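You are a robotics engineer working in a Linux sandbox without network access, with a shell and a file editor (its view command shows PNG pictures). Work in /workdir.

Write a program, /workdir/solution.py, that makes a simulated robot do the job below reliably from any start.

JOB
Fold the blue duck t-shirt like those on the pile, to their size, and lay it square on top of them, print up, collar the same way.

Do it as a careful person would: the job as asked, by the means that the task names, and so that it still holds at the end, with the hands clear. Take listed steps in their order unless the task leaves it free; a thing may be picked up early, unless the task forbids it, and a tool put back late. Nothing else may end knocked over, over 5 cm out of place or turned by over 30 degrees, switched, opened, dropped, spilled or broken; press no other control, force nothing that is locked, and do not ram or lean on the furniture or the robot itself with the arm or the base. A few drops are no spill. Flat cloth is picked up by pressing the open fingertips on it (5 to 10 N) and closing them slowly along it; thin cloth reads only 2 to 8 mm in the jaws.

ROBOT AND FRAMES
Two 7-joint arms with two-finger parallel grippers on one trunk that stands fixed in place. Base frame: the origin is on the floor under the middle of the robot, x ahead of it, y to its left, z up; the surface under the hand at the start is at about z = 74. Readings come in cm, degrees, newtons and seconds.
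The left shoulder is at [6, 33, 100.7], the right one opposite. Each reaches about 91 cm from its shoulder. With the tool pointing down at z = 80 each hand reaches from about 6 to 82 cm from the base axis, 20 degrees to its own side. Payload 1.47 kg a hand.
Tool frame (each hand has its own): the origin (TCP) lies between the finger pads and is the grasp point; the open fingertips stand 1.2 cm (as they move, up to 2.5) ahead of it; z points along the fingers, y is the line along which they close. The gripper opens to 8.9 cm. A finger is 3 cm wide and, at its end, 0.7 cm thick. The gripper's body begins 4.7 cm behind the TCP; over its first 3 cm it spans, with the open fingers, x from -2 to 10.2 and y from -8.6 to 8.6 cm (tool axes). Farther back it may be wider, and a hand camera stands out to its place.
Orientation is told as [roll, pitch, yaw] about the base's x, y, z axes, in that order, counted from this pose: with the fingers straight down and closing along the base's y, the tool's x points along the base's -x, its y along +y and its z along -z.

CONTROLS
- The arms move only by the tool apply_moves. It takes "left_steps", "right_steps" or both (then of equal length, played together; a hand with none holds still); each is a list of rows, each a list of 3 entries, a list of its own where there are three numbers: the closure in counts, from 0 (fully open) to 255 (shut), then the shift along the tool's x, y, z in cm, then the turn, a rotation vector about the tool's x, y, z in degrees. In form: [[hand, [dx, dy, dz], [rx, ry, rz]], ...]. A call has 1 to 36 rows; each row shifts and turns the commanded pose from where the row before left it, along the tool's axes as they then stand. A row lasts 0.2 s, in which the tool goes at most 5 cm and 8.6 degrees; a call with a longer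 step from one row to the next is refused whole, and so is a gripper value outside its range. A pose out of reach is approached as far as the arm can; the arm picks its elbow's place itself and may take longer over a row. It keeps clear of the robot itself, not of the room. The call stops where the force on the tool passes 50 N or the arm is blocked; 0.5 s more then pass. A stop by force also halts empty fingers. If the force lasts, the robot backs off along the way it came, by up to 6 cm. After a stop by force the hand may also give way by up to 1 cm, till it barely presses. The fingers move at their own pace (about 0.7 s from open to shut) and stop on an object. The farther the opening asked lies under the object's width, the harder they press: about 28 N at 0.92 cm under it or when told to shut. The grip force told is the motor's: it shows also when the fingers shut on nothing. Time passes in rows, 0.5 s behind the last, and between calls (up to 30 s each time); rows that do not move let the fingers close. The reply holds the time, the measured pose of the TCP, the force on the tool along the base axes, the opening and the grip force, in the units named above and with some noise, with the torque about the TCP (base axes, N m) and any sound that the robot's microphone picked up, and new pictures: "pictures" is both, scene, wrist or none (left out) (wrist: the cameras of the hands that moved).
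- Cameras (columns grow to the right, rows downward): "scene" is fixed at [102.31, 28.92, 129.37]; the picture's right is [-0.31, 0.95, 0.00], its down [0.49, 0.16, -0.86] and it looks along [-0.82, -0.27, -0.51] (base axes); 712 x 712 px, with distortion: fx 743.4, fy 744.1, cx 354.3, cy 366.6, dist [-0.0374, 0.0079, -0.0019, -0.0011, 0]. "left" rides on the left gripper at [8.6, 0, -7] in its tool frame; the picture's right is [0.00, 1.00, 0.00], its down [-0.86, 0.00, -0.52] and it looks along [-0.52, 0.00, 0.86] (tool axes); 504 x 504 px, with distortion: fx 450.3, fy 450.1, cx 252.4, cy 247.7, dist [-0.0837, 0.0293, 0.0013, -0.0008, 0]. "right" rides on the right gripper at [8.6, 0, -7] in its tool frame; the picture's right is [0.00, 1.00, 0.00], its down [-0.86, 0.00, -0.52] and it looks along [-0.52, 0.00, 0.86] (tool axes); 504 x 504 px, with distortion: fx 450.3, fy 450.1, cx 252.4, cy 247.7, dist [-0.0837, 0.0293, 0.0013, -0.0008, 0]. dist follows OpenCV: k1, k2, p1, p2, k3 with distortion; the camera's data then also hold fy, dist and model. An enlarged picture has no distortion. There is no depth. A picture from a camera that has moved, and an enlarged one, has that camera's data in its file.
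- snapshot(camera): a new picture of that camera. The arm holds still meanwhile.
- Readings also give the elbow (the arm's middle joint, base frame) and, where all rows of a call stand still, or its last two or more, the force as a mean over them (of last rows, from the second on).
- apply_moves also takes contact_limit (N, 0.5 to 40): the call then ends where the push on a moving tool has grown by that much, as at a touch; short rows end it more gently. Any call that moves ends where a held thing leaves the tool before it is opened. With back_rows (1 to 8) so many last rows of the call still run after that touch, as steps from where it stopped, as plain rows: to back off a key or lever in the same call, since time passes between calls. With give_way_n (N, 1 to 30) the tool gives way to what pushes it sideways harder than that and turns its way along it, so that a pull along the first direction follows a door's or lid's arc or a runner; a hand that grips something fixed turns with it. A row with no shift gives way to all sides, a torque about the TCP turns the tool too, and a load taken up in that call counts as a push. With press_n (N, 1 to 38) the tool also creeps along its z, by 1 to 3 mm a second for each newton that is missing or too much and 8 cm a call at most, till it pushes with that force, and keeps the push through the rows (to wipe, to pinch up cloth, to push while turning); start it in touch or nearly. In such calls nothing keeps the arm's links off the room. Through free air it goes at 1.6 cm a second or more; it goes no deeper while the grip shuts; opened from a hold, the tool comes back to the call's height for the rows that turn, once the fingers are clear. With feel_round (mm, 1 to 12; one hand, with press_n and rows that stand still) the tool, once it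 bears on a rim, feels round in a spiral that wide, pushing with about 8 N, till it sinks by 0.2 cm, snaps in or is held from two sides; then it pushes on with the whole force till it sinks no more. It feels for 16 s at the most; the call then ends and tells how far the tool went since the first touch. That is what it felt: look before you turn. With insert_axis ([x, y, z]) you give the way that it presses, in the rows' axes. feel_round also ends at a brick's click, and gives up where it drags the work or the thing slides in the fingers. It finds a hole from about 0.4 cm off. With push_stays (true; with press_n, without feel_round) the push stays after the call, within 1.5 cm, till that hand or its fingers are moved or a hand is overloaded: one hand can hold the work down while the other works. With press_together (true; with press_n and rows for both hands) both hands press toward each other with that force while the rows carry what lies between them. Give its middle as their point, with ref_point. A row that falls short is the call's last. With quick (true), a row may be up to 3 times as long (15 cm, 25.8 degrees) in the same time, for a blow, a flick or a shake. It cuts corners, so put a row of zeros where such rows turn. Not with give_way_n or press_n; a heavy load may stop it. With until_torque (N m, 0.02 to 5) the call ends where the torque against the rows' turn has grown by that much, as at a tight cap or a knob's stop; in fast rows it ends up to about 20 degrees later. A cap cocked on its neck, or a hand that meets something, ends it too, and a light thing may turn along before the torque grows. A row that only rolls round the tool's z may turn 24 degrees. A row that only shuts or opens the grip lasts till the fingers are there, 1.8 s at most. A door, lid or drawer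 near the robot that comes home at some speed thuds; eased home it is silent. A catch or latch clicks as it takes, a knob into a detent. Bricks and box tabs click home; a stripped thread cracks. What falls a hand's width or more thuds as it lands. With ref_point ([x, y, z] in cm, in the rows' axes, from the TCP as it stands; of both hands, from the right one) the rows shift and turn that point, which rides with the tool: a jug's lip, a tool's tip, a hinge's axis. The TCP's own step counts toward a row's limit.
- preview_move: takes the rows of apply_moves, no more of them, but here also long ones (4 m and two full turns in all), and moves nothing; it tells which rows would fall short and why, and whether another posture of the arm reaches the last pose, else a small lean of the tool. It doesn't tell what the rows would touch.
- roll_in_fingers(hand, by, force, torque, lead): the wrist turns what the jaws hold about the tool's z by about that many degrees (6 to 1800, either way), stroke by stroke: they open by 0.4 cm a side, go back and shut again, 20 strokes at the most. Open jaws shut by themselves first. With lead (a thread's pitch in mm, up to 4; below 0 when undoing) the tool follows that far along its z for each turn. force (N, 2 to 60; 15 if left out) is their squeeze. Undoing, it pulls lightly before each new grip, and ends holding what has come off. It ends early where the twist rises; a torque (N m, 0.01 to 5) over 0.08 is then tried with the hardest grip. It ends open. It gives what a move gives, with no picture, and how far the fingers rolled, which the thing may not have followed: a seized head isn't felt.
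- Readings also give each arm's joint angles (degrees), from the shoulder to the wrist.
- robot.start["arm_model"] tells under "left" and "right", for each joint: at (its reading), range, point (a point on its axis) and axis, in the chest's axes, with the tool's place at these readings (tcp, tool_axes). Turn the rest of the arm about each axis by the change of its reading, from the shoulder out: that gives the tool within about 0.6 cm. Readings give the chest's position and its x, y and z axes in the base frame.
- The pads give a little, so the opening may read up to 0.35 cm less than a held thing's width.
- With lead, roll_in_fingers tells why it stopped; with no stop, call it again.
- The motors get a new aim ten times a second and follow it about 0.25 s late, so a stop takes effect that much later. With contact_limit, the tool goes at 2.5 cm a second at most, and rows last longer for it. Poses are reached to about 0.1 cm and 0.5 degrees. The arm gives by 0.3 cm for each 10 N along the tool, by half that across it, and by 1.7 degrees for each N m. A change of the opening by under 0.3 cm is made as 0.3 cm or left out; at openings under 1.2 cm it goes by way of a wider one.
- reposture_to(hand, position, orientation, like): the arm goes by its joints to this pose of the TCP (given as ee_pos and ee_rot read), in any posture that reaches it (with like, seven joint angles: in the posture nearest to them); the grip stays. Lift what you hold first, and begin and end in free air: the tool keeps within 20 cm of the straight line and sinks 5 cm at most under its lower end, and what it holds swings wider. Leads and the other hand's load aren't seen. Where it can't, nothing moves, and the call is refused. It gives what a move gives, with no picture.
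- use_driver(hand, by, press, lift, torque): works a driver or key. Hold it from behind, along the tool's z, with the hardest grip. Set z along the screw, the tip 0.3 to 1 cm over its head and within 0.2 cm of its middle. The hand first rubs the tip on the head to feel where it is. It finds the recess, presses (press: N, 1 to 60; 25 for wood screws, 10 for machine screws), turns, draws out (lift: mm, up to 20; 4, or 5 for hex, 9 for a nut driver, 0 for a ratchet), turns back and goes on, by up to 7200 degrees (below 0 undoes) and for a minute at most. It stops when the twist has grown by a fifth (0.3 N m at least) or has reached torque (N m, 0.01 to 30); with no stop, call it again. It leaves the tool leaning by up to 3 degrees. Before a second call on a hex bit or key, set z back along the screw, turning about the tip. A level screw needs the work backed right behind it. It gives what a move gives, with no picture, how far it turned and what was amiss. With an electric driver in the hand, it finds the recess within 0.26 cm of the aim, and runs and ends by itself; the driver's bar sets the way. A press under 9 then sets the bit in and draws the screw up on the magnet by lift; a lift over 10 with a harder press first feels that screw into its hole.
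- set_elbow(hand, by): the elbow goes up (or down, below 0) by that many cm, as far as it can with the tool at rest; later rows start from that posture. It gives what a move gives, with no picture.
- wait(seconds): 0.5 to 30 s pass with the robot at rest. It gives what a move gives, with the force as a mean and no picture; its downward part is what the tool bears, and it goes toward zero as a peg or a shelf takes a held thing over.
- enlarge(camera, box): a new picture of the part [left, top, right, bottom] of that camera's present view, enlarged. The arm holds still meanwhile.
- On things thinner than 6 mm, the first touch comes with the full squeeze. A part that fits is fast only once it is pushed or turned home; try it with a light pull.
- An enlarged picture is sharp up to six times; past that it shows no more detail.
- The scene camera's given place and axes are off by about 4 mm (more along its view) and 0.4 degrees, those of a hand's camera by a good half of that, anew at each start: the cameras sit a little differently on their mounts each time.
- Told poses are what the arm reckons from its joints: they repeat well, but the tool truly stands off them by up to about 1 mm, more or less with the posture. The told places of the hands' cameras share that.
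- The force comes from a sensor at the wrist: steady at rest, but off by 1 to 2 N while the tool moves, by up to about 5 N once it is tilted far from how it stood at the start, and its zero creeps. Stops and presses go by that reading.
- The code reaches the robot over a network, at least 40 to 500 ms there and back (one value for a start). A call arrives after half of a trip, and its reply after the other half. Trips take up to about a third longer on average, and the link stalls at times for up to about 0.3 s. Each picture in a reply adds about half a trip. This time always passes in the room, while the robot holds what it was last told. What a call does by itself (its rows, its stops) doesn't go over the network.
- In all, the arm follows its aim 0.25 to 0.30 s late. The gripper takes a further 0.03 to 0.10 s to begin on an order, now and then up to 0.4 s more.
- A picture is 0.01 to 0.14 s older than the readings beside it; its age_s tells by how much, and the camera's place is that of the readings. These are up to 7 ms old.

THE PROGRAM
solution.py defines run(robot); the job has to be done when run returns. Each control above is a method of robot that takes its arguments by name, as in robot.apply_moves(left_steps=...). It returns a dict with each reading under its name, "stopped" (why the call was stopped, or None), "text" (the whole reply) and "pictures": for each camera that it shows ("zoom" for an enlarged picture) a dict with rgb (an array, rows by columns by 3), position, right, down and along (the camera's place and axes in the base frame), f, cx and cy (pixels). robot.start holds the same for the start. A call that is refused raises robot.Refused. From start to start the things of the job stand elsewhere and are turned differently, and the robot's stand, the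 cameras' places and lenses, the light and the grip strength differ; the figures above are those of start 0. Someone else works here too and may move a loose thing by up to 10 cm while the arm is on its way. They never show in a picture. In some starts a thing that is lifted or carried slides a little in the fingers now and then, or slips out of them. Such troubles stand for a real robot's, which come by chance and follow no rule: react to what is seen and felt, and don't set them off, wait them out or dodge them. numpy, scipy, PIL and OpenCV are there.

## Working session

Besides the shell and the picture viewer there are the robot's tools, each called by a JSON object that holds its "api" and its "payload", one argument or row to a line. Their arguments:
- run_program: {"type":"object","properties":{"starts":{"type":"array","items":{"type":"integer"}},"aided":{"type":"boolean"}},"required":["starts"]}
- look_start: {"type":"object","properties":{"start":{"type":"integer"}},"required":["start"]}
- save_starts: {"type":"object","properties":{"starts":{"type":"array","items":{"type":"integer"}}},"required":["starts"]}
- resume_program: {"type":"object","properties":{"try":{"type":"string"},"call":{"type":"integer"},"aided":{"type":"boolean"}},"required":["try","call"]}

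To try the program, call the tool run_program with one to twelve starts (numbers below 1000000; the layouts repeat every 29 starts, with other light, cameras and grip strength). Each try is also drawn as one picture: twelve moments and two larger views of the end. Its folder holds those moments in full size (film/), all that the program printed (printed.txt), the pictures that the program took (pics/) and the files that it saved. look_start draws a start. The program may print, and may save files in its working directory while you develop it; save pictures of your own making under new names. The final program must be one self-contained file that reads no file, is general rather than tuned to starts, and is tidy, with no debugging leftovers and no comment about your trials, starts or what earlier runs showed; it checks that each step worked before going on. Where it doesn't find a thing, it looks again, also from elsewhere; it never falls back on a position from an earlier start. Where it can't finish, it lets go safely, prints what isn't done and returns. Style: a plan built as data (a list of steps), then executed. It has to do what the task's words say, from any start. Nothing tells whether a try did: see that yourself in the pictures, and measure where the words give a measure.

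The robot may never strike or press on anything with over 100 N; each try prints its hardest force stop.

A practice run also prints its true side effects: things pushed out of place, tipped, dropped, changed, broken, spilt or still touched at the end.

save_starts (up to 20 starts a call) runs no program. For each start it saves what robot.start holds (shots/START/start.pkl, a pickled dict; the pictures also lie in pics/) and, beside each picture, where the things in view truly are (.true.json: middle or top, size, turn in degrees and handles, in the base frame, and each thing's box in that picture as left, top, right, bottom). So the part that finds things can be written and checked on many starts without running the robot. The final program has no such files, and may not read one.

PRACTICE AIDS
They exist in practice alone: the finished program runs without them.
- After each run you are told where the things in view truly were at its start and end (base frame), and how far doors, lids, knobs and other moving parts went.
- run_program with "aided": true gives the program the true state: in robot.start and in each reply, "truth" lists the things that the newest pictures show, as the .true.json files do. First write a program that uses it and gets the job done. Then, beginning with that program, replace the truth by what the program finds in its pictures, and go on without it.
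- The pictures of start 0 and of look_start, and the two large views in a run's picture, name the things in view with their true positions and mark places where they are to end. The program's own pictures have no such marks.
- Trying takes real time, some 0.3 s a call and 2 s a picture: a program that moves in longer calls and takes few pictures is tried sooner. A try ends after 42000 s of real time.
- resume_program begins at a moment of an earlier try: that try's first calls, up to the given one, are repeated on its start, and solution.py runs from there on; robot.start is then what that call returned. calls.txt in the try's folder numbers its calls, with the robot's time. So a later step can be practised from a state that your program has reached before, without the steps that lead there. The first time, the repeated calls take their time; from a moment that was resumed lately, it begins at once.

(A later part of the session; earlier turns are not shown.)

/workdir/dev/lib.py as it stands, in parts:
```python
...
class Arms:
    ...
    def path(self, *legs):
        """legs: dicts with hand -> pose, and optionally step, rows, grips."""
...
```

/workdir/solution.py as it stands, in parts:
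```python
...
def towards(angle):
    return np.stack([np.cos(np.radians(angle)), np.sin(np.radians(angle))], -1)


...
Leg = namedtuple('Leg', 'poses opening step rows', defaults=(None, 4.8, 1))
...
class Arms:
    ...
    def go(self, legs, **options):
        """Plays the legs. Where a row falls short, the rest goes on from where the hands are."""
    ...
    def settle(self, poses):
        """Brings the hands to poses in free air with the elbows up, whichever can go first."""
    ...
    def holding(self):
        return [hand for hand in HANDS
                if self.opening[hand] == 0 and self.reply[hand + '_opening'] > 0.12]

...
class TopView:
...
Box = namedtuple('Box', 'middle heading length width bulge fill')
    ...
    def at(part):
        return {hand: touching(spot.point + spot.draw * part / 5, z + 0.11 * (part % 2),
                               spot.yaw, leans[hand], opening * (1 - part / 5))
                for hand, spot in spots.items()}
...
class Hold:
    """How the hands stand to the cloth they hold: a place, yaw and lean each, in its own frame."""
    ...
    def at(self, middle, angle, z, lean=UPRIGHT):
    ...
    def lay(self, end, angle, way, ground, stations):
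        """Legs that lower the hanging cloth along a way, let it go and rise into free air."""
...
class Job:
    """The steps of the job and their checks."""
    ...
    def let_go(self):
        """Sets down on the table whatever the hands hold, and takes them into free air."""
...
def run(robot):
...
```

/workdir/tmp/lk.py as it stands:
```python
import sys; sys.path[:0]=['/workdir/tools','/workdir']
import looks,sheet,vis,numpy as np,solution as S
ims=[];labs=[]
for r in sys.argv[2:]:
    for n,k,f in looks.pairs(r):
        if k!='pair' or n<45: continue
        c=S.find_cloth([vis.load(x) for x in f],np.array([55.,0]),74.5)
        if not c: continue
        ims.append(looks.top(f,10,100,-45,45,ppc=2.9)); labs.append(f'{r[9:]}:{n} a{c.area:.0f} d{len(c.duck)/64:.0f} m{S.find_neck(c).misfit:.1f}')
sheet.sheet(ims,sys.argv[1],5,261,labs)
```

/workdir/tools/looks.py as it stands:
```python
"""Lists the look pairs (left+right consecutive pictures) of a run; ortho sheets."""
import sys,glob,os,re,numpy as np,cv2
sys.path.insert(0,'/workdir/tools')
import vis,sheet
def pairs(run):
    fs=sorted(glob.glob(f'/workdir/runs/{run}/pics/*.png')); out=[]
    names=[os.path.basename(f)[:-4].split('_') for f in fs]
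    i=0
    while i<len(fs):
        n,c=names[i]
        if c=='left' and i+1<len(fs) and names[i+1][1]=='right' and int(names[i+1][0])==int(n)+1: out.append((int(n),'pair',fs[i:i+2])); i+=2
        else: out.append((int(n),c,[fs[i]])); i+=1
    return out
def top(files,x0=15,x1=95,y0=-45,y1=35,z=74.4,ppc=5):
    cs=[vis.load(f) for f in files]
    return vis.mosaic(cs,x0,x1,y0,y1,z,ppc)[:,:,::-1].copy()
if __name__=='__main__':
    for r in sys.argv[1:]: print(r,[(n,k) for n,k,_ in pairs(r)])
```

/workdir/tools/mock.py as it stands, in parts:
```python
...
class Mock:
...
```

```bash
cd /workdir && cat > tmp/fail.py <<'E'
import sys; sys.path[:0]=['/workdir/tools','/workdir']
import mock,numpy as np,solution as S
# a stop in mid-lay keeps the fingers known as shut, and let_go sets the cloth down
m=mock.Mock(0,render=False); j=S.Job(m); j.front,j.left=23.,42.; j.tray=np.array([49.,-43,-90]); j.pile=S.Box(np.array([44.,-74]),2,21,17,0,1)
h=S.Hold(left=(np.array([0,10.]),90.,S.UPRIGHT),right=(np.array([0,-10.]),-270.,S.UPRIGHT))
p=h.at(np.array([60.,0]),0,112); j.arms.settle(p); j.arms.go([S.Leg(p,0.0)])
real=m.apply_moves
def stop(left_steps,right_steps,**k):
    m.apply_moves=real; r=real(left_steps=left_steps[:3],right_steps=right_steps[:3],**k); r['stopped']='stopped in row 3 (left hand): the force on the tool passed its limit at 52 N'; return r
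m.apply_moves=stop
try: j.arms.go(h.lay(np.array([35.,0]),0,S.towards(180),74,S.LAY_FLAT))
except S.Setback as e: print(e,j.arms.holding())
j.let_go(); print(j.place,j.arms.opening,{k:v.round() for k,v in j.arms.aim.items()},m.warn)
# giving up
for bad in (2,6,7,8):
    def attempt(job,i):
        job.tray_home=1; job.pile=j.pile; job.place=j.pile.middle if bad>2 else np.zeros(2)
        return i if i==bad else i+1
    S.attempt=attempt; S.run(mock.Mock(0,render=False))
E
python tmp/fail.py; python - <<'E'
import ast,re
src=open('/workdir/solution.py').read(); t=ast.parse(src)
names=[n.name for n in ast.walk(t) if isinstance(n,(ast.FunctionDef,ast.ClassDef))]+[a.asname or a.name for n in t.body if isinstance(n,(ast.Import,ast.ImportFrom)) for a in n.names]+[x.id for n in t.body if isinstance(n,ast.Assign) for y in n.targets for x in ast.walk(y) if isinstance(x,ast.Name)]
print('unused:',[n for n in names if len(re.findall(r'\b'+n+r'\b',src))<2])
for f in ast.walk(t):
    if isinstance(f,ast.FunctionDef):
        used={n.id for n in ast.walk(f) if isinstance(n,ast.Name) and isinstance(n.ctx,ast.Load)}
        st={n.id for n in ast.walk(f) if isinstance(n,ast.Name) and isinstance(n.ctx,ast.Store)}|{a.arg for a in f.args.args}
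        u=st-used-{'_','self'}
        if u: print(f.name,u)
E
tail -75 solution.py; grep -n -B3 -A3 "checks on the last look" solution.py
```

```text
stopped in row 3 (left hand): the force on the tool passed its limit at 52 N ['left', 'right']
[52.57  0.  ] {'left': 5.0, 'right': 5.0} {'left': array([46., 18., 98., 90.,  0.,  0.]), 'right': array([  46.,  -18.,   98., -270.,    0.,    0.])} []
Not done: shake the shirt out; lay it flat, print up; fold the sides under; fold it in half; lay it on the pile; slide the tray back; see that the pile is still neat
Not done: lay it on the pile; see that the pile is still neat
Not done: slide the tray back; see that the pile is still neat
Not done: see that the pile is still neat
unused: []
            shift = self.place - middle
            top = max(*(pose[2] for pose in high.values()), self.table + 30)
            with suppress(*failures):
                arms.go([Leg({hand: tips_at(hand, pose[:2] + shift * done, z, pose[3])
                              for hand, pose in high.items()})
                         for done, z in ((0, top), (1, top), (1, self.table + 7))])
        with suppress(*failures):
            arms.go([Leg(dict(arms.aim), 5.0, rows=2)])
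        with suppress(*failures):
            self.open_and_rise()


# Each step has so many tries. Its result is looked at from its views in turn (arguments of
# Job.look) till its check holds. If it does not, the work goes on behind the last step whose
# check still holds.
Step = namedtuple('Step', 'name action tries check views', defaults=(None, ()))
PLAN = [
    Step('find the shirt and the pile', Job.survey, 2),
    Step('slide the tray aside', Job.park_tray, 3),
    Step('shake the shirt out', Job.shake_out, 9, Job.neck_shows, [(50, 0.4)]),
    Step('lay it flat, print up', Job.spread, 18, Job.lies_flat, [(54, 0.4)]),
    Step('fold the sides under', Job.fold_sides, 6, Job.is_strip, [(46, 0.8), (56, 0.8, 16)]),
    Step('fold it in half', Job.fold_half, 5, Job.is_packet, [(40, 1.2), (50, 1.2, 16)]),
    Step('lay it on the pile', Job.stack, 6, Job.is_stacked, [(40, 1.2), (50, 1.2, 16)]),
    Step('slide the tray back', Job.return_tray, 3),
    Step('see that the pile is still neat', Job.look_over_pile, 2),
]


def attempt(job, index):
    """Does one step of the plan; gives the index of the step that is due after it."""
    step, failures = PLAN[index], (Setback, job.arms.robot.Refused)
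    try:
        step.action(job)
    except DeadEnd as why:
        print('%s: %s' % (step.name, why))
        return due_after(job, index - 2)
    except failures as why:
        print('%s: %s' % (step.name, why))
        job.let_go()
        if step.check is None:
            return index
    for view in step.views:
        job.shirt = None
        with suppress(*failures):
            job.look(*view)
        if job.shirt and step.check(job):
            return index + 1
    if step.check is None:
        return index + 1
    print('%s: the result does not look right' % step.name)
    return due_after(job, index - 1)


def due_after(job, index):
    """The step behind the last one, up to that index, whose result is still there."""
    while PLAN[index].check and not (job.shirt and PLAN[index].check(job)):
        index -= 1
    return index + 1


def run(robot):
    job = Job(robot)
    index, tries = 0, [step.tries for step in PLAN]
    while index < len(PLAN) and all(tries[index:]):
        tries[index] -= 1
        index = attempt(job, index)
    undone = PLAN[index:]
    # The tray goes back in any case, provided that the shirt is out of its way.
    tidy = [step.action for step in PLAN].index(Job.return_tray)
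    if index < tidy and job.tray_home is not None and job.on_pile(job.place):
        if attempt(job, tidy) > tidy:
            undone.remove(PLAN[tidy])
    if undone:
        print('Not done: ' + '; '.join(step.name for step in undone))
1233-        if not self.is_stacked():
1234-            raise Setback('the shirt no longer lies neatly on the pile')
1235-
1236:    # -- checks on the last look
1237-
1238-    def neck_shows(self):
1239-        self.neck = find_neck(self.shirt)
```

```bash
cd /workdir && mkdir -p dev_b6 && cp dev/p?.py solution.py dev_b6/ && grep -c "# dev" solution.py
```

```text
0
```

{"api": "run_program", "payload": {
  "starts": [294,295,297,301,303,304,306,308,311,312,316,317]
}}

```text
start 294: the program ran to its end; ended at 270 s after 123 calls; force stops 0; side effects: none; picture: runs/027_start294/film.png
truly, at the start (base frame, cm): blue duck t-shirt middle [54.8, -9.0, 77.5], its own corners (two of the hem, then the upper outer ends) [[57.7, -12.2, 74.6], [52.1, -10.2, 74.5], [45.8, -10.7, 74.5], [60.2, -6.1, 74.5]], the middle of its top edge [49.5, -6.5, 76.6], 20% lying open; washing tray middle [54.5, -10.0, 77.2], turned -100.0 degrees
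truly, at the end (base frame, cm): blue duck t-shirt middle [49.1, -88.1, 79.8], its own corners (two of the hem, then the upper outer ends) [[59.2, -86.9, 79.3], [61.5, -90.8, 79.4], [52.9, -81.8, 79.2], [54.1, -92.6, 79.7]], the middle of its top edge [59.6, -88.0, 80.5], 24% lying open; folded green t-shirt middle [49.1, -88.5, 77.1], turned -89.0 degrees; folded red t-shirt middle [49.0, -89.3, 75.0], turned -91.0 degrees
lay it flat, print up: the result does not look right

start 295: the program ran to its end; ended at 281 s after 118 calls; force stops 0; side effects: none; picture: runs/027_start295/film.png
truly, at the start (base frame, cm): blue duck t-shirt middle [57.2, -12.1, 77.5], its own corners (two of the hem, then the upper outer ends) [[60.7, -14.6, 74.6], [54.8, -13.9, 74.5], [48.8, -15.9, 74.5], [61.7, -8.1, 74.5]], the middle of its top edge [51.4, -11.0, 76.6], 20% lying open; washing tray middle [57.1, -13.2, 77.2], turned -86.0 degrees
truly, at the end (base frame, cm): blue duck t-shirt middle [58.4, -98.7, 79.9], its own corners (two of the hem, then the upper outer ends) [[71.1, -97.2, 78.5], [66.3, -99.0, 79.3], [62.0, -97.2, 80.6], [62.6, -104.5, 80.5]], the middle of its top edge [68.2, -99.3, 78.8], 25% lying open; folded green t-shirt middle [59.0, -98.5, 77.1], turned -89.0 degrees; folded red t-shirt middle [58.9, -99.3, 75.0], turned -91.0 degrees

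start 297: the program ran to its end; ended at 278 s after 131 calls; force stops 0; side effects: none; picture: runs/027_start297/film.png
truly, at the start (base frame, cm): blue duck t-shirt middle [47.8, 7.8, 77.5], its own corners (two of the hem, then the upper outer ends) [[51.4, 5.4, 74.6], [45.5, 5.9, 74.5], [39.5, 3.9, 74.5], [52.2, 12.0, 74.5]], the middle of its top edge [42.0, 8.8, 76.6], 20% lying open; washing tray middle [47.8, 6.7, 77.2], turned -85.0 degrees
truly, at the end (base frame, cm): blue duck t-shirt middle [42.4, -73.2, 79.8], its own corners (two of the hem, then the upper outer ends) [[51.4, -70.7, 78.6], [49.1, -75.7, 79.1], [48.1, -67.9, 81.4], [47.1, -75.6, 80.6]], the middle of its top edge [52.7, -72.7, 78.4], 25% lying open; folded green t-shirt middle [44.1, -73.5, 77.1], turned -89.0 degrees; folded red t-shirt middle [44.0, -74.3, 75.0], turned -91.0 degrees
shake the shirt out: the result does not look right

start 301: the program ran to its end; ended at 367 s after 152 calls; force stops 0; side effects: none; picture: runs/027_start301/film.png
truly, at the start (base frame, cm): blue duck t-shirt middle [60.3, -0.1, 77.5], its own corners (two of the hem, then the upper outer ends) [[62.6, -3.7, 74.6], [57.4, -0.9, 74.5], [51.1, -0.5, 74.5], [65.9, 2.0, 74.5]], the middle of its top edge [55.3, 3.1, 76.6], 20% lying open; washing tray middle [59.8, -1.1, 77.2], turned -108.0 degrees
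truly, at the end (base frame, cm): blue duck t-shirt middle [54.1, -84.1, 79.7], its own corners (two of the hem, then the upper outer ends) [[63.7, -83.5, 78.6], [65.0, -85.9, 78.7], [58.2, -79.5, 79.5], [58.6, -90.2, 80.5]], the middle of its top edge [64.4, -85.6, 79.4], 24% lying open; folded green t-shirt middle [54.1, -83.5, 77.1], turned -89.0 degrees; folded red t-shirt middle [54.0, -84.3, 75.0], turned -91.0 degrees
lay it flat, print up: the result does not look right
lay it flat, print up: the result does not look right
lay it flat, print up: the result does not look right
lay it flat, print up: the result does not look right

start 303: the program ran to its end; ended at 841 s after 305 calls; force stops 0; side effects: none; picture: runs/027_start303/film.png
truly, at the start (base frame, cm): blue duck t-shirt middle [61.3, -0.9, 77.5], its own corners (two of the hem, then the upper outer ends) [[64.6, -3.7, 74.6], [58.8, -2.5, 74.5], [52.6, -3.9, 74.5], [66.1, 2.8, 74.5]], the middle of its top edge [55.6, 0.7, 76.6], 20% lying open; washing tray middle [61.1, -1.9, 77.2], turned -91.0 degrees
truly, at the end (base frame, cm): blue duck t-shirt middle [51.3, -7.1, 75.5], its own corners (two of the hem, then the upper outer ends) [[62.2, -1.9, 75.7], [45.7, 16.6, 74.2], [68.6, -1.0, 74.6], [42.7, -28.5, 75.6]], the middle of its top edge [52.7, -19.4, 74.4], 42% lying open
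lay it flat, print up: the result does not look right
fold the sides under: the arms cannot reach that
lay it flat, print up: the arms cannot reach that
shake the shirt out: the result does not look right
lay it flat, print up: the arms cannot reach that
lay it flat, print up: the result does not look right
lay it flat, print up: the arms cannot reach that
shake the shirt out: the result does not look right
shake the shirt out: the result does not look right
lay it flat, print up: the result does not look right
lay it flat, print up: the result does not look right
lay it flat, print up: the arms cannot reach that
shake the shirt out: the result does not look right
shake the shirt out: the result does not look right
Not done: shake the shirt out; lay it flat, print up; fold the sides under; fold it in half; lay it on the pile; slide the tray back; see that the pile is still neat

start 304: the program ran to its end; ended at 298 s after 117 calls; force stops 0; side effects: none; picture: runs/027_start304/film.png
truly, at the start (base frame, cm): blue duck t-shirt middle [55.0, 7.1, 77.5], its own corners (two of the hem, then the upper outer ends) [[58.9, 5.2, 74.6], [53.0, 4.9, 74.5], [47.4, 2.0, 74.5], [58.8, 11.8, 74.5]], the middle of its top edge [49.1, 7.3, 76.6], 20% lying open; washing tray middle [55.2, 6.1, 77.2], turned -77.0 degrees
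truly, at the end (base frame, cm): blue duck t-shirt middle [48.6, -73.5, 79.9], its own corners (two of the hem, then the upper outer ends) [[56.2, -70.6, 79.6], [56.9, -79.0, 78.3], [54.2, -68.7, 81.5], [53.1, -74.2, 79.3]], the middle of its top edge [58.2, -72.7, 78.3], 24% lying open; folded green t-shirt middle [49.1, -73.5, 77.1], turned -89.0 degrees; folded red t-shirt middle [49.0, -74.3, 75.0], turned -91.0 degrees

start 306: the program ran to its end; ended at 552 s after 210 calls; force stops 0; side effects: none; picture: runs/027_start306/film.png
truly, at the start (base frame, cm): blue duck t-shirt middle [42.4, -11.3, 77.5], its own corners (two of the hem, then the upper outer ends) [[46.5, -12.8, 74.6], [40.6, -13.6, 74.5], [35.2, -17.0, 74.5], [45.8, -6.2, 74.5]], the middle of its top edge [36.5, -11.6, 76.6], 20% lying open; washing tray middle [42.6, -12.3, 77.2], turned -71.0 degrees
truly, at the end (base frame, cm): blue duck t-shirt middle [38.8, -88.3, 79.6], its own corners (two of the hem, then the upper outer ends) [[48.9, -83.1, 78.5], [49.1, -89.5, 78.6], [43.2, -81.3, 79.7], [43.0, -94.1, 80.6]], the middle of its top edge [49.3, -88.4, 78.8], 25% lying open; folded green t-shirt middle [39.1, -88.5, 77.1], turned -89.0 degrees; folded red t-shirt middle [39.0, -89.3, 75.0], turned -91.0 degrees
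shake the shirt out: the result does not look right
lay it flat, print up: the result does not look right
lay it flat, print up: the result does not look right
lay it flat, print up: the result does not look right
lay it flat, print up: the result does not look right
lay it flat, print up: the result does not look right
lay it flat, print up: the result does not look right
lay it flat, print up: laying it out again does not help

start 308: the program ran to its end; ended at 356 s after 142 calls; force stops 0; side effects: none; picture: runs/027_start308/film.png
truly, at the start (base frame, cm): blue duck t-shirt middle [57.2, 12.4, 77.5], its own corners (two of the hem, then the upper outer ends) [[60.3, 9.3, 74.6], [54.6, 11.0, 74.5], [48.3, 10.0, 74.5], [62.3, 15.6, 74.5]], the middle of its top edge [51.7, 14.4, 76.6], 20% lying open; washing tray middle [57.0, 11.3, 77.2], turned -95.0 degrees
truly, at the end (base frame, cm): blue duck t-shirt middle [57.8, -73.0, 79.7], its own corners (two of the hem, then the upper outer ends) [[66.0, -71.4, 79.0], [65.9, -74.8, 79.0], [62.3, -66.9, 80.9], [63.5, -77.1, 80.2]], the middle of its top edge [68.6, -73.6, 78.3], 25% lying open; folded green t-shirt middle [59.1, -73.5, 77.1], turned -89.0 degrees; folded red t-shirt middle [59.0, -74.4, 75.0], turned -91.0 degrees
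lay it flat, print up: the result does not look right
lay it flat, print up: the result does not look right
lay it flat, print up: the result does not look right

start 311: the program ran to its end; ended at 326 s after 131 calls; force stops 0; side effects: none; picture: runs/027_start311/film.png
truly, at the start (base frame, cm): blue duck t-shirt middle [52.8, 11.9, 77.5], its own corners (two of the hem, then the upper outer ends) [[56.5, 9.6, 74.6], [50.6, 9.9, 74.5], [44.6, 7.6, 74.5], [57.0, 16.2, 74.5]], the middle of its top edge [46.9, 12.6, 76.6], 20% lying open; washing tray middle [52.8, 10.8, 77.2], turned -82.0 degrees
truly, at the end (base frame, cm): blue duck t-shirt middle [54.1, -73.3, 79.7], its own corners (two of the hem, then the upper outer ends) [[63.5, -71.3, 78.7], [63.3, -73.9, 78.6], [58.4, -67.8, 80.1], [59.4, -78.2, 80.3]], the middle of its top edge [64.1, -74.2, 78.3], 25% lying open; folded green t-shirt middle [54.1, -73.5, 77.1], turned -89.0 degrees; folded red t-shirt middle [54.0, -74.3, 75.0], turned -91.0 degrees
shake the shirt out: the result does not look right

start 312: the program ran to its end; ended at 264 s after 112 calls; force stops 0; side effects: none; picture: runs/027_start312/film.png
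truly, at the start (base frame, cm): blue duck t-shirt middle [41.4, -2.0, 77.5], its own corners (two of the hem, then the upper outer ends) [[44.6, -4.9, 74.6], [38.8, -3.6, 74.5], [32.6, -4.8, 74.5], [46.3, 1.5, 74.5]], the middle of its top edge [35.7, -0.3, 76.6], 20% lying open; washing tray middle [41.2, -3.1, 77.2], turned -92.0 degrees
truly, at the end (base frame, cm): blue duck t-shirt middle [42.7, -83.1, 79.7], its own corners (two of the hem, then the upper outer ends) [[50.8, -81.9, 81.3], [51.8, -85.4, 81.4], [47.7, -77.5, 80.5], [49.4, -85.8, 81.2]], the middle of its top edge [52.5, -84.6, 79.8], 25% lying open; folded green t-shirt middle [44.1, -83.5, 77.1], turned -89.0 degrees; folded red t-shirt middle [44.0, -84.3, 75.0], turned -91.0 degrees

start 316: the program ran to its end; ended at 258 s after 112 calls; force stops 0; side effects: none; picture: runs/027_start316/film.png
truly, at the start (base frame, cm): blue duck t-shirt middle [45.0, 9.4, 77.5], its own corners (two of the hem, then the upper outer ends) [[49.1, 8.0, 74.6], [43.3, 6.9, 74.5], [38.1, 3.3, 74.5], [48.1, 14.5, 74.5]], the middle of its top edge [39.1, 8.7, 76.6], 20% lying open; washing tray middle [45.3, 8.3, 77.2], turned -69.0 degrees
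truly, at the end (base frame, cm): blue duck t-shirt middle [43.3, -78.1, 79.8], its own corners (two of the hem, then the upper outer ends) [[50.6, -77.0, 80.0], [52.1, -83.8, 79.0], [48.6, -74.6, 81.4], [48.3, -79.8, 79.1]], the middle of its top edge [53.0, -78.3, 78.3], 27% lying open; folded green t-shirt middle [44.1, -78.5, 77.1], turned -89.0 degrees; folded red t-shirt middle [44.0, -79.3, 75.0], turned -91.0 degrees

start 317: the program ran to its end; ended at 347 s after 150 calls; force stops 0; side effects: none; picture: runs/027_start317/film.png
truly, at the start (base frame, cm): blue duck t-shirt middle [39.1, -4.0, 77.5], its own corners (two of the hem, then the upper outer ends) [[42.1, -7.2, 74.6], [36.5, -5.4, 74.5], [30.1, -6.2, 74.5], [44.3, -0.9, 74.5]], the middle of its top edge [33.6, -1.9, 76.6], 20% lying open; washing tray middle [38.8, -5.1, 77.2], turned -97.0 degrees
truly, at the end (base frame, cm): blue duck t-shirt middle [37.5, -88.4, 79.8], its own corners (two of the hem, then the upper outer ends) [[46.8, -86.0, 78.6], [46.1, -93.2, 79.0], [42.6, -83.6, 81.0], [42.9, -88.1, 80.2]], the middle of its top edge [47.5, -87.5, 78.3], 26% lying open; folded green t-shirt middle [39.1, -88.5, 77.1], turned -89.0 degrees; folded red t-shirt middle [39.0, -89.3, 75.0], turned -91.0 degrees
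shake the shirt out: the result does not look right
shake the shirt out: the result does not look right
```

```bash
cd /workdir && for r in runs/027_*; do cp -r $r keep/; done; python tools/verify.py tmp/v27.png $(ls runs | grep ^027_ | grep -v 303); python tmp/lk.py tmp/la.png 027_start303
```

```text
 294 looks 2 pile 21.6x17.7 shirt 22.9x17.4 turn   1.2 corner miss 1.8 over pile 1.7 bulge 0.7 fill 0.91 duck 84 at [-5.3 -0.9] green duck [-3.8 -0.2]
 295 looks 2 pile 21.3x17.4 shirt 22.1x17.8 turn  -4.2 corner miss 1.8 over pile 1.6 bulge 0.4 fill 0.90 duck 87 at [-4.7 -0.1] green duck [-3.6 -0.2]
 297 looks 2 pile 21.4x17.7 shirt 21.6x17.6 turn   0.3 corner miss 1.0 over pile 1.4 bulge 0.7 fill 0.95 duck 84 at [-3.4 -1.2] green duck [-3.8 -0.2]
 301 looks 2 pile 21.2x17.4 shirt 21.6x16.5 turn  -3.5 corner miss 2.0 over pile 1.4 bulge 0.6 fill 0.95 duck 80 at [-4.6 -0.6] green duck [-3.8 -0.2]
 304 looks 2 pile 21.2x17.4 shirt 21.4x16.9 turn  -0.3 corner miss 0.4 over pile 0.6 bulge 0.4 fill 0.94 duck 79 at [-3.1 -0.9] green duck [-3.7 -0.1]
 306 looks 2 pile 21.2x17.4 shirt 21.6x16.8 turn   1.2 corner miss 0.9 over pile 0.8 bulge 0.7 fill 0.94 duck 82 at [-3.8 -0.7] green duck [-3.7 -0.1]
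 308 looks 2 pile 21.2x17.4 shirt 22.4x17.0 turn  -0.6 corner miss 0.8 over pile 0.9 bulge 0.5 fill 0.94 duck 82 at [-3.8 -0.4] green duck [-3.8 -0.2]
 311 looks 2 pile 21.4x17.6 shirt 21.7x17.6 turn  -2.4 corner miss 1.2 over pile 1.2 bulge 0.8 fill 0.95 duck 88 at [-3.8 -0.6] green duck [-3.8 -0.2]
 312 looks 2 pile 21.4x17.5 shirt 22.1x17.4 turn  -1.5 corner miss 0.9 over pile 1.1 bulge 0.5 fill 0.94 duck 80 at [-4.1 -0.9] green duck [-3.8 -0.1]
 316 looks 2 pile 21.4x17.6 shirt 21.6x19.0 turn  -0.6 corner miss 1.1 over pile 1.2 bulge 0.5 fill 0.93 duck 86 at [-3.2 -0.4] green duck [-3.8 -0.1]
 317 looks 2 pile 21.3x17.5 shirt 22.2x17.7 turn  -0.7 corner miss 1.4 over pile 1.5 bulge 0.6 fill 0.93 duck 87 at [-3.1 -0.2] green duck [-3.8 -0.1]
```

View /workdir/tmp/v27.png

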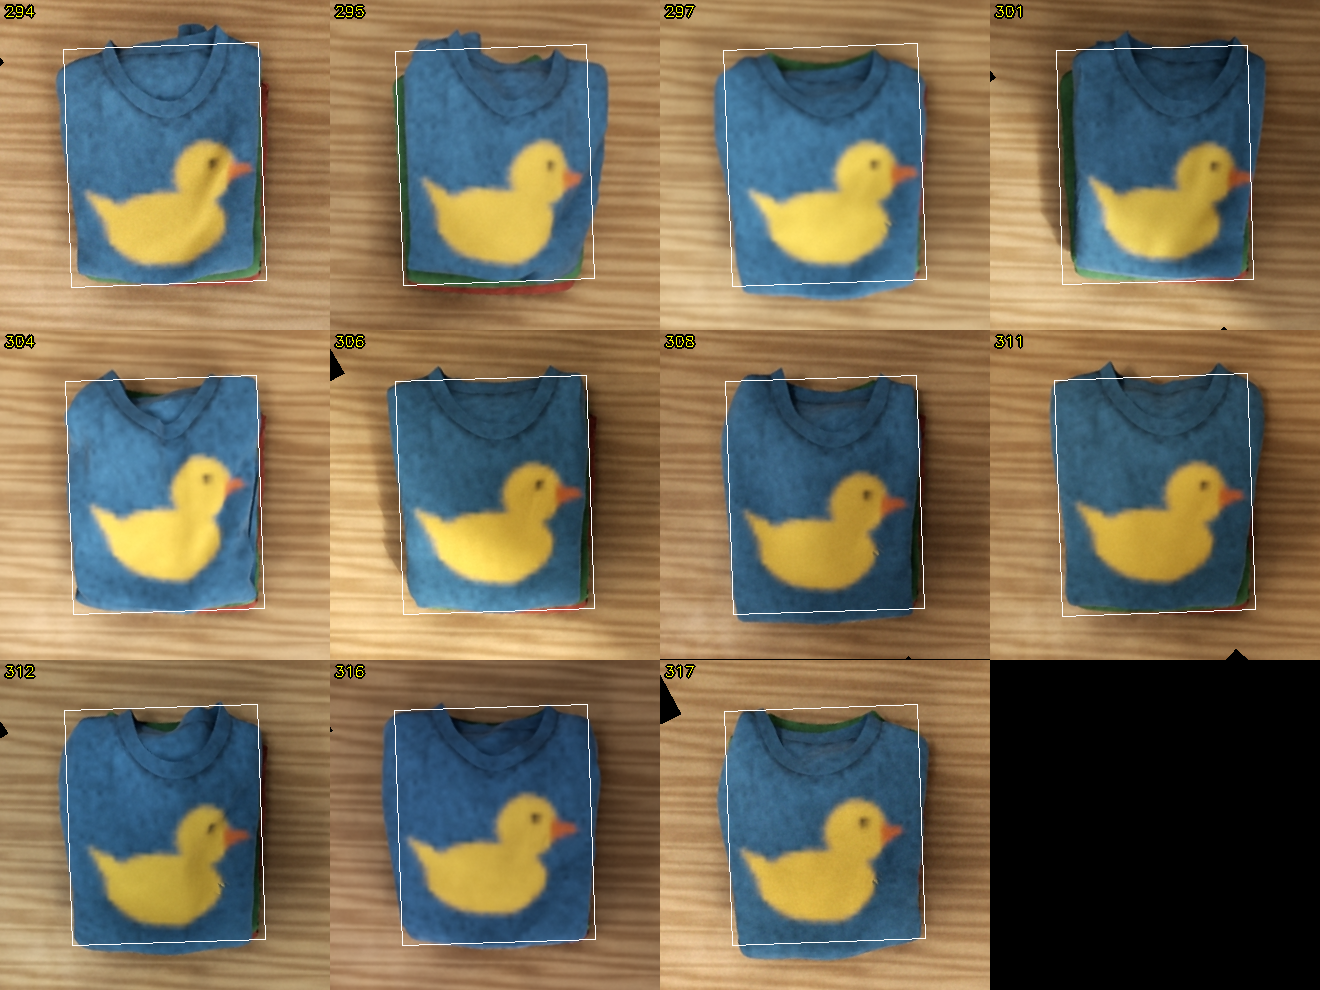

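View /workdir/tmp/la.png

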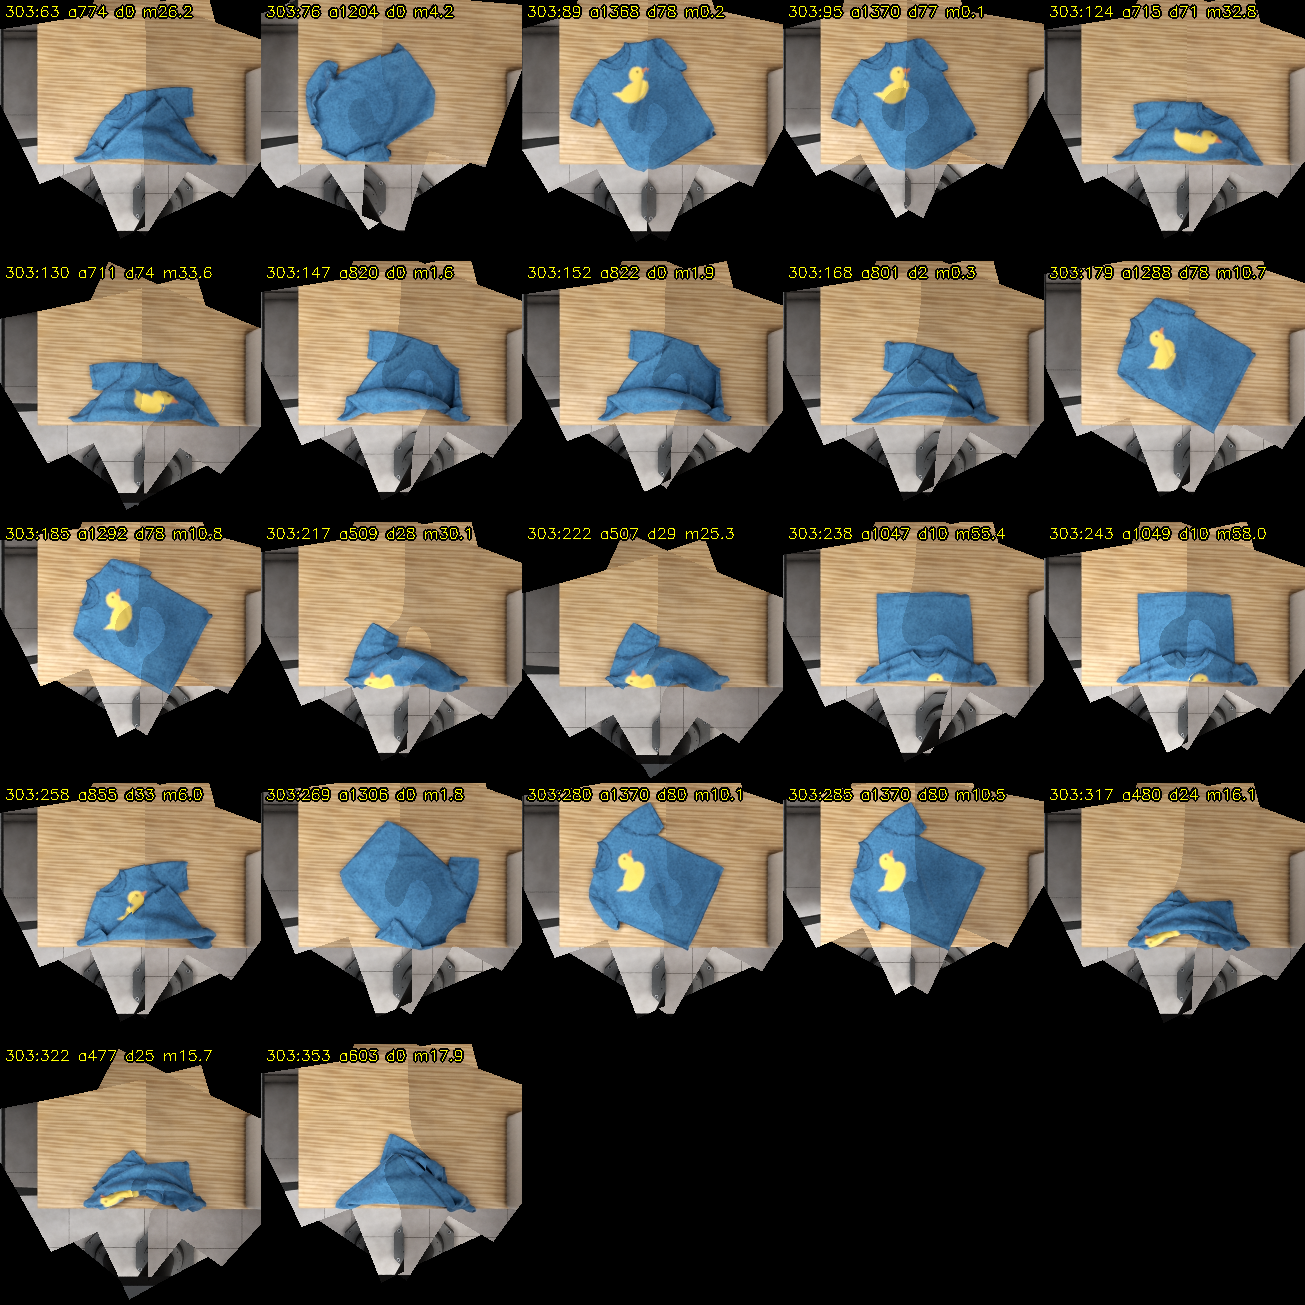

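```bash
cd /workdir && cat dev/p1.py dev/p2.py dev/p3.py > tmp/devsol.py; for a in "027_start303 89 fold_sides" "027_start303 89 spread" "027_start303 147 spread" "027_start303 179 spread" "027_start303 280 spread" "023_start218 84 spread" "023_start218 198 fold_sides" "027_start303 76 spread" "027_start303 168 spread" "027_start303 269 spread" "023_start218 71 spread"; do echo "== $a"; python tools/replay.py $a 2>&1 | grep -v "^take\|^lift\|^lay\|settle\|  t=" | sed 's/np.float64//g' | cut -c1-220; done
```

```text
== 027_start303 89 fold_sides
43.32243452000697 32.09771182995528
neck 0.2 [82.0, 13.6] 35.0
flat 31.5 skew -3.4 sides [[-15.7, -15.9, -15.8, -16.0], [15.8, 15.9, 15.9, 15.9]] 7 ends [-42.6, -42.6, -42.8, -42.7, -42.7, -42.0, -40.3] 4
choose fold_sides 72 0 cost 9.2 strain 33.2 {0: 25.9, 2: 4.3, 3: 3.0} -1 left 85 [57.3, -0.4]
SETBACK the arms cannot reach that
== 027_start303 89 spread
43.32243452000697 32.09771182995528
neck 0.2 [82.0, 13.6] 35.0
flat 31.5 skew -3.4 sides [[-15.7, -15.9, -15.8, -16.0], [15.8, 15.9, 15.9, 15.9]] 7 ends [-42.6, -42.6, -42.8, -42.7, -42.7, -42.0, -40.3] 4
shoulders [71.3, 23.3] [86.4, 0.2] ((58.78490837198379), (9.5)) ((15.66502347746183), (9.5)) span 25.4 sure True print True
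choose spread 576 480 cost 17.4 strain 625.2 {7: 569.5, 8: 7.0, 9: 11.7, 10: 7.9, 12: 29.0} 1 26.9 0 [75.3, 17.6] (0, 1)
SETBACK the arms cannot reach that
== 027_start303 147 spread
43.32243452000697 32.09771182995528
neck 1.8 [66.8, -19.2] -48.9
flat -61.9 skew -13.0 sides [[-7.0, -5.9, -4.0, -3.3], [7.3, 5.8, 3.8, 3.7]] 8 ends [-16.2, -25.3, -33.4, -40.2, -36.1, -25.8, -23.8] 7
shoulders [72.5, -10.0] [57.0, -23.1] ((-21.062780046811753), (6.0)) ((-84.56626219000677), (6.0)) span 19.2 sure False print False
choose spread 576 480 cost 6.9 strain 71.6 {0: 66.6, 2: 3.9, 3: 1.1} 1 -9.9 180 [55.3, 21.6] (0, 0)
SETBACK the arms cannot reach that
== 027_start303 179 spread
43.32243452000697 32.09771182995528
neck 13.4 [75.0, 15.9] 77.0
flat 61.1 skew -15.9 sides [[-15.9, -15.8, -15.8, -15.8], [15.8, 15.9, 15.8, 15.8]] 7 ends [-41.5, -41.4, -41.6, -41.8, -41.9, -42.0, -41.9] 6
shoulders [61.8, 19.0] [85.5, 7.6] ((-265.6380602572439), (9.0)) ((46.39607495215938), (9.5)) span 25.0 sure True print True
choose spread 576 480 cost 14.9 strain 641.0 {7: 575.2, 9: 7.1, 10: 7.2, 12: 39.0, 14: 12.1} 1 -4.4 0 [75.3, 9.6] (0, 0)
SETBACK the arms cannot reach that
== 027_start303 280 spread
43.32243452000697 32.09771182995528
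neck 10.6 [74.5, 19.3] 81.3
flat 64.2 skew -17.1 sides [[-15.6, -15.6, -15.8, -15.8], [15.8, 15.7, 15.7, 15.6]] 8 ends [-41.0, -41.6, -41.8, -41.7, -41.9, -42.0, -42.0] 7
shoulders [61.0, 21.5] [85.4, 11.8] ((-265.098069722781), (9.5)) ((47.412922432897886), (9.5)) span 25.4 sure True print True
choose spread 1152 600 cost 14.2 strain 56.1 {14: 56.1} -1 66.6 0 [51.3, 21.6] (0, 0)
SETBACK the arms cannot reach that
== 023_start218 84 spread
38.364381673119794 37.15513170245219
neck 0.1 [73.6, 17.0] 65.4
flat 65.3 skew -0.1 sides [[-14.3, -14.3, -14.2, -14.0], [14.8, 14.5, 13.9, 13.6]] 8 ends [-43.1, -42.7, -42.3, -41.8, -40.9, -39.9, -38.1] 7
shoulders [59.6, 19.6] [84.3, 7.5] ((-268.0366968766565), (9.5)) ((41.25114621841874), (9.5)) span 25.4 sure True print True
choose spread 576 480 cost 19.6 strain 1700.5 {2: 0.6, 3: 0.6, 4: 0.8, 7: 1542.6, 8: 7.0, 9: 11.7, 10: 7.9, 12: 84.6, 14: 44.9} 1 -123.9 0 [70.4, -13.3] (0, 0)
SETBACK the arms cannot reach that
== 023_start218 198 fold_sides
38.364381673119794 37.15513170245219
neck 0.5 [44.8, 23.9] -227.3
flat -233.3 skew -6.0 sides [[-15.7, -15.8, -16.0, -16.0], [16.1, 16.0, 15.8, 15.6]] 8 ends [-41.8, -41.8, -42.0, -42.1, -42.3, -42.5, -42.9] 7
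choose fold_sides 72 0 cost 5.9 strain 162.6 {7: 137.7, 8: 7.0, 9: 11.7, 10: 6.2} -1 left 85 [58.4, 1.7]
SETBACK the arms cannot reach that
== 027_start303 76 spread
43.32243452000697 32.09771182995528
neck 4.9 [53.1, 25.1] -246.1
flat -240.3 skew 5.8 sides [[-14.0, -13.7, -13.2, -12.8], [13.7, 13.5, 13.3, 13.3]] 8 ends [-40.5, -41.3, -41.9, -42.4, -42.4, -41.4, -38.7] 7
shoulders [44.7, 14.8] [66.6, 29.1] ((-186.09380876712203), (9.5)) ((-267.80610136455954), (9.5)) span 25.4 sure True print False
choose spread 576 240 cost 22.9 strain 0.3 {} -1 86.9 180 [75.3, 13.6] (0, 0)
pull 0.0 -0.0
     WARN right knuckle low 74.4 row 16
== 027_start303 168 spread
43.32243452000697 32.09771182995528
neck 0.3 [64.6, -17.5] -41.1
flat -58.3 skew -17.2 sides [[-6.1, -4.8, -3.9, -3.4], [6.2, 5.2, 4.5, 3.3]] 7 ends [-13.6, -20.1, -28.4, -40.2, -38.3, -27.1, -24.5] 6
shoulders [70.0, -6.2] [53.9, -23.7] ((-14.879500368834655), (7.5)) ((-74.83761696269599), (7.5)) span 21.8 sure True print True
choose spread 576 120 cost 15.6 strain 4.8 {3: 0.6, 10: 1.2, 11: 0.8, 14: 2.2} 1 102.4 0 [75.3, 5.6] (0, 0)
     WARN arms close 3.9 row 0 camera/camera
pull 0.0 -0.0
     WARN arms close 3.8 row 7 camera/camera
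     WARN right camera low 75.4 row 12
== 027_start303 269 spread
43.32243452000697 32.09771182995528
neck 2.0 [48.8, -21.2] -134.8
flat -132.7 skew 2.1 sides [[-15.5, -15.3, -14.9, -14.2], [15.1, 15.0, 15.0, 14.7]] 8 ends [-41.5, -42.1, -42.3, -42.5, -42.6, -42.7, -42.3] 7
shoulders [61.1, -27.8] [42.5, -10.0] ((-113.03422635648386), (9.5)) ((-182.75386724186492), (8.5)) span 24.5 sure True print False
choose spread 576 120 cost 18.6 strain 0.2 {} -1 13.8 180 [71.3, 9.6] (0, 0)
pull 0.0 -0.0
== 023_start218 71 spread
38.364381673119794 37.15513170245219
neck 0.1 [56.3, 13.4] 48.6
flat 71.2 skew 22.6 sides [[-8.7, -7.2, -5.7, -4.1], [7.7, 6.6, 5.7, 4.8]] 8 ends [-25.0, -28.6, -36.4, -42.8, -41.0, -27.1, -15.0] 7
shoulders [45.2, 19.0] [63.2, 2.9] ((74.10113169753609), (7.5)) ((25.43092979087632), (7.5)) span 21.8 sure True print True
choose spread 576 120 cost 13.1 strain 0.8 {11: 0.7} 1 11.8 0 [70.4, 14.7] (0, 0)
pull 0.0 -0.0
```

```bash
cd /workdir && python tmp/lk.py tmp/lb.png 027_start306 027_start301 027_start308
```

```text
(no output)
```

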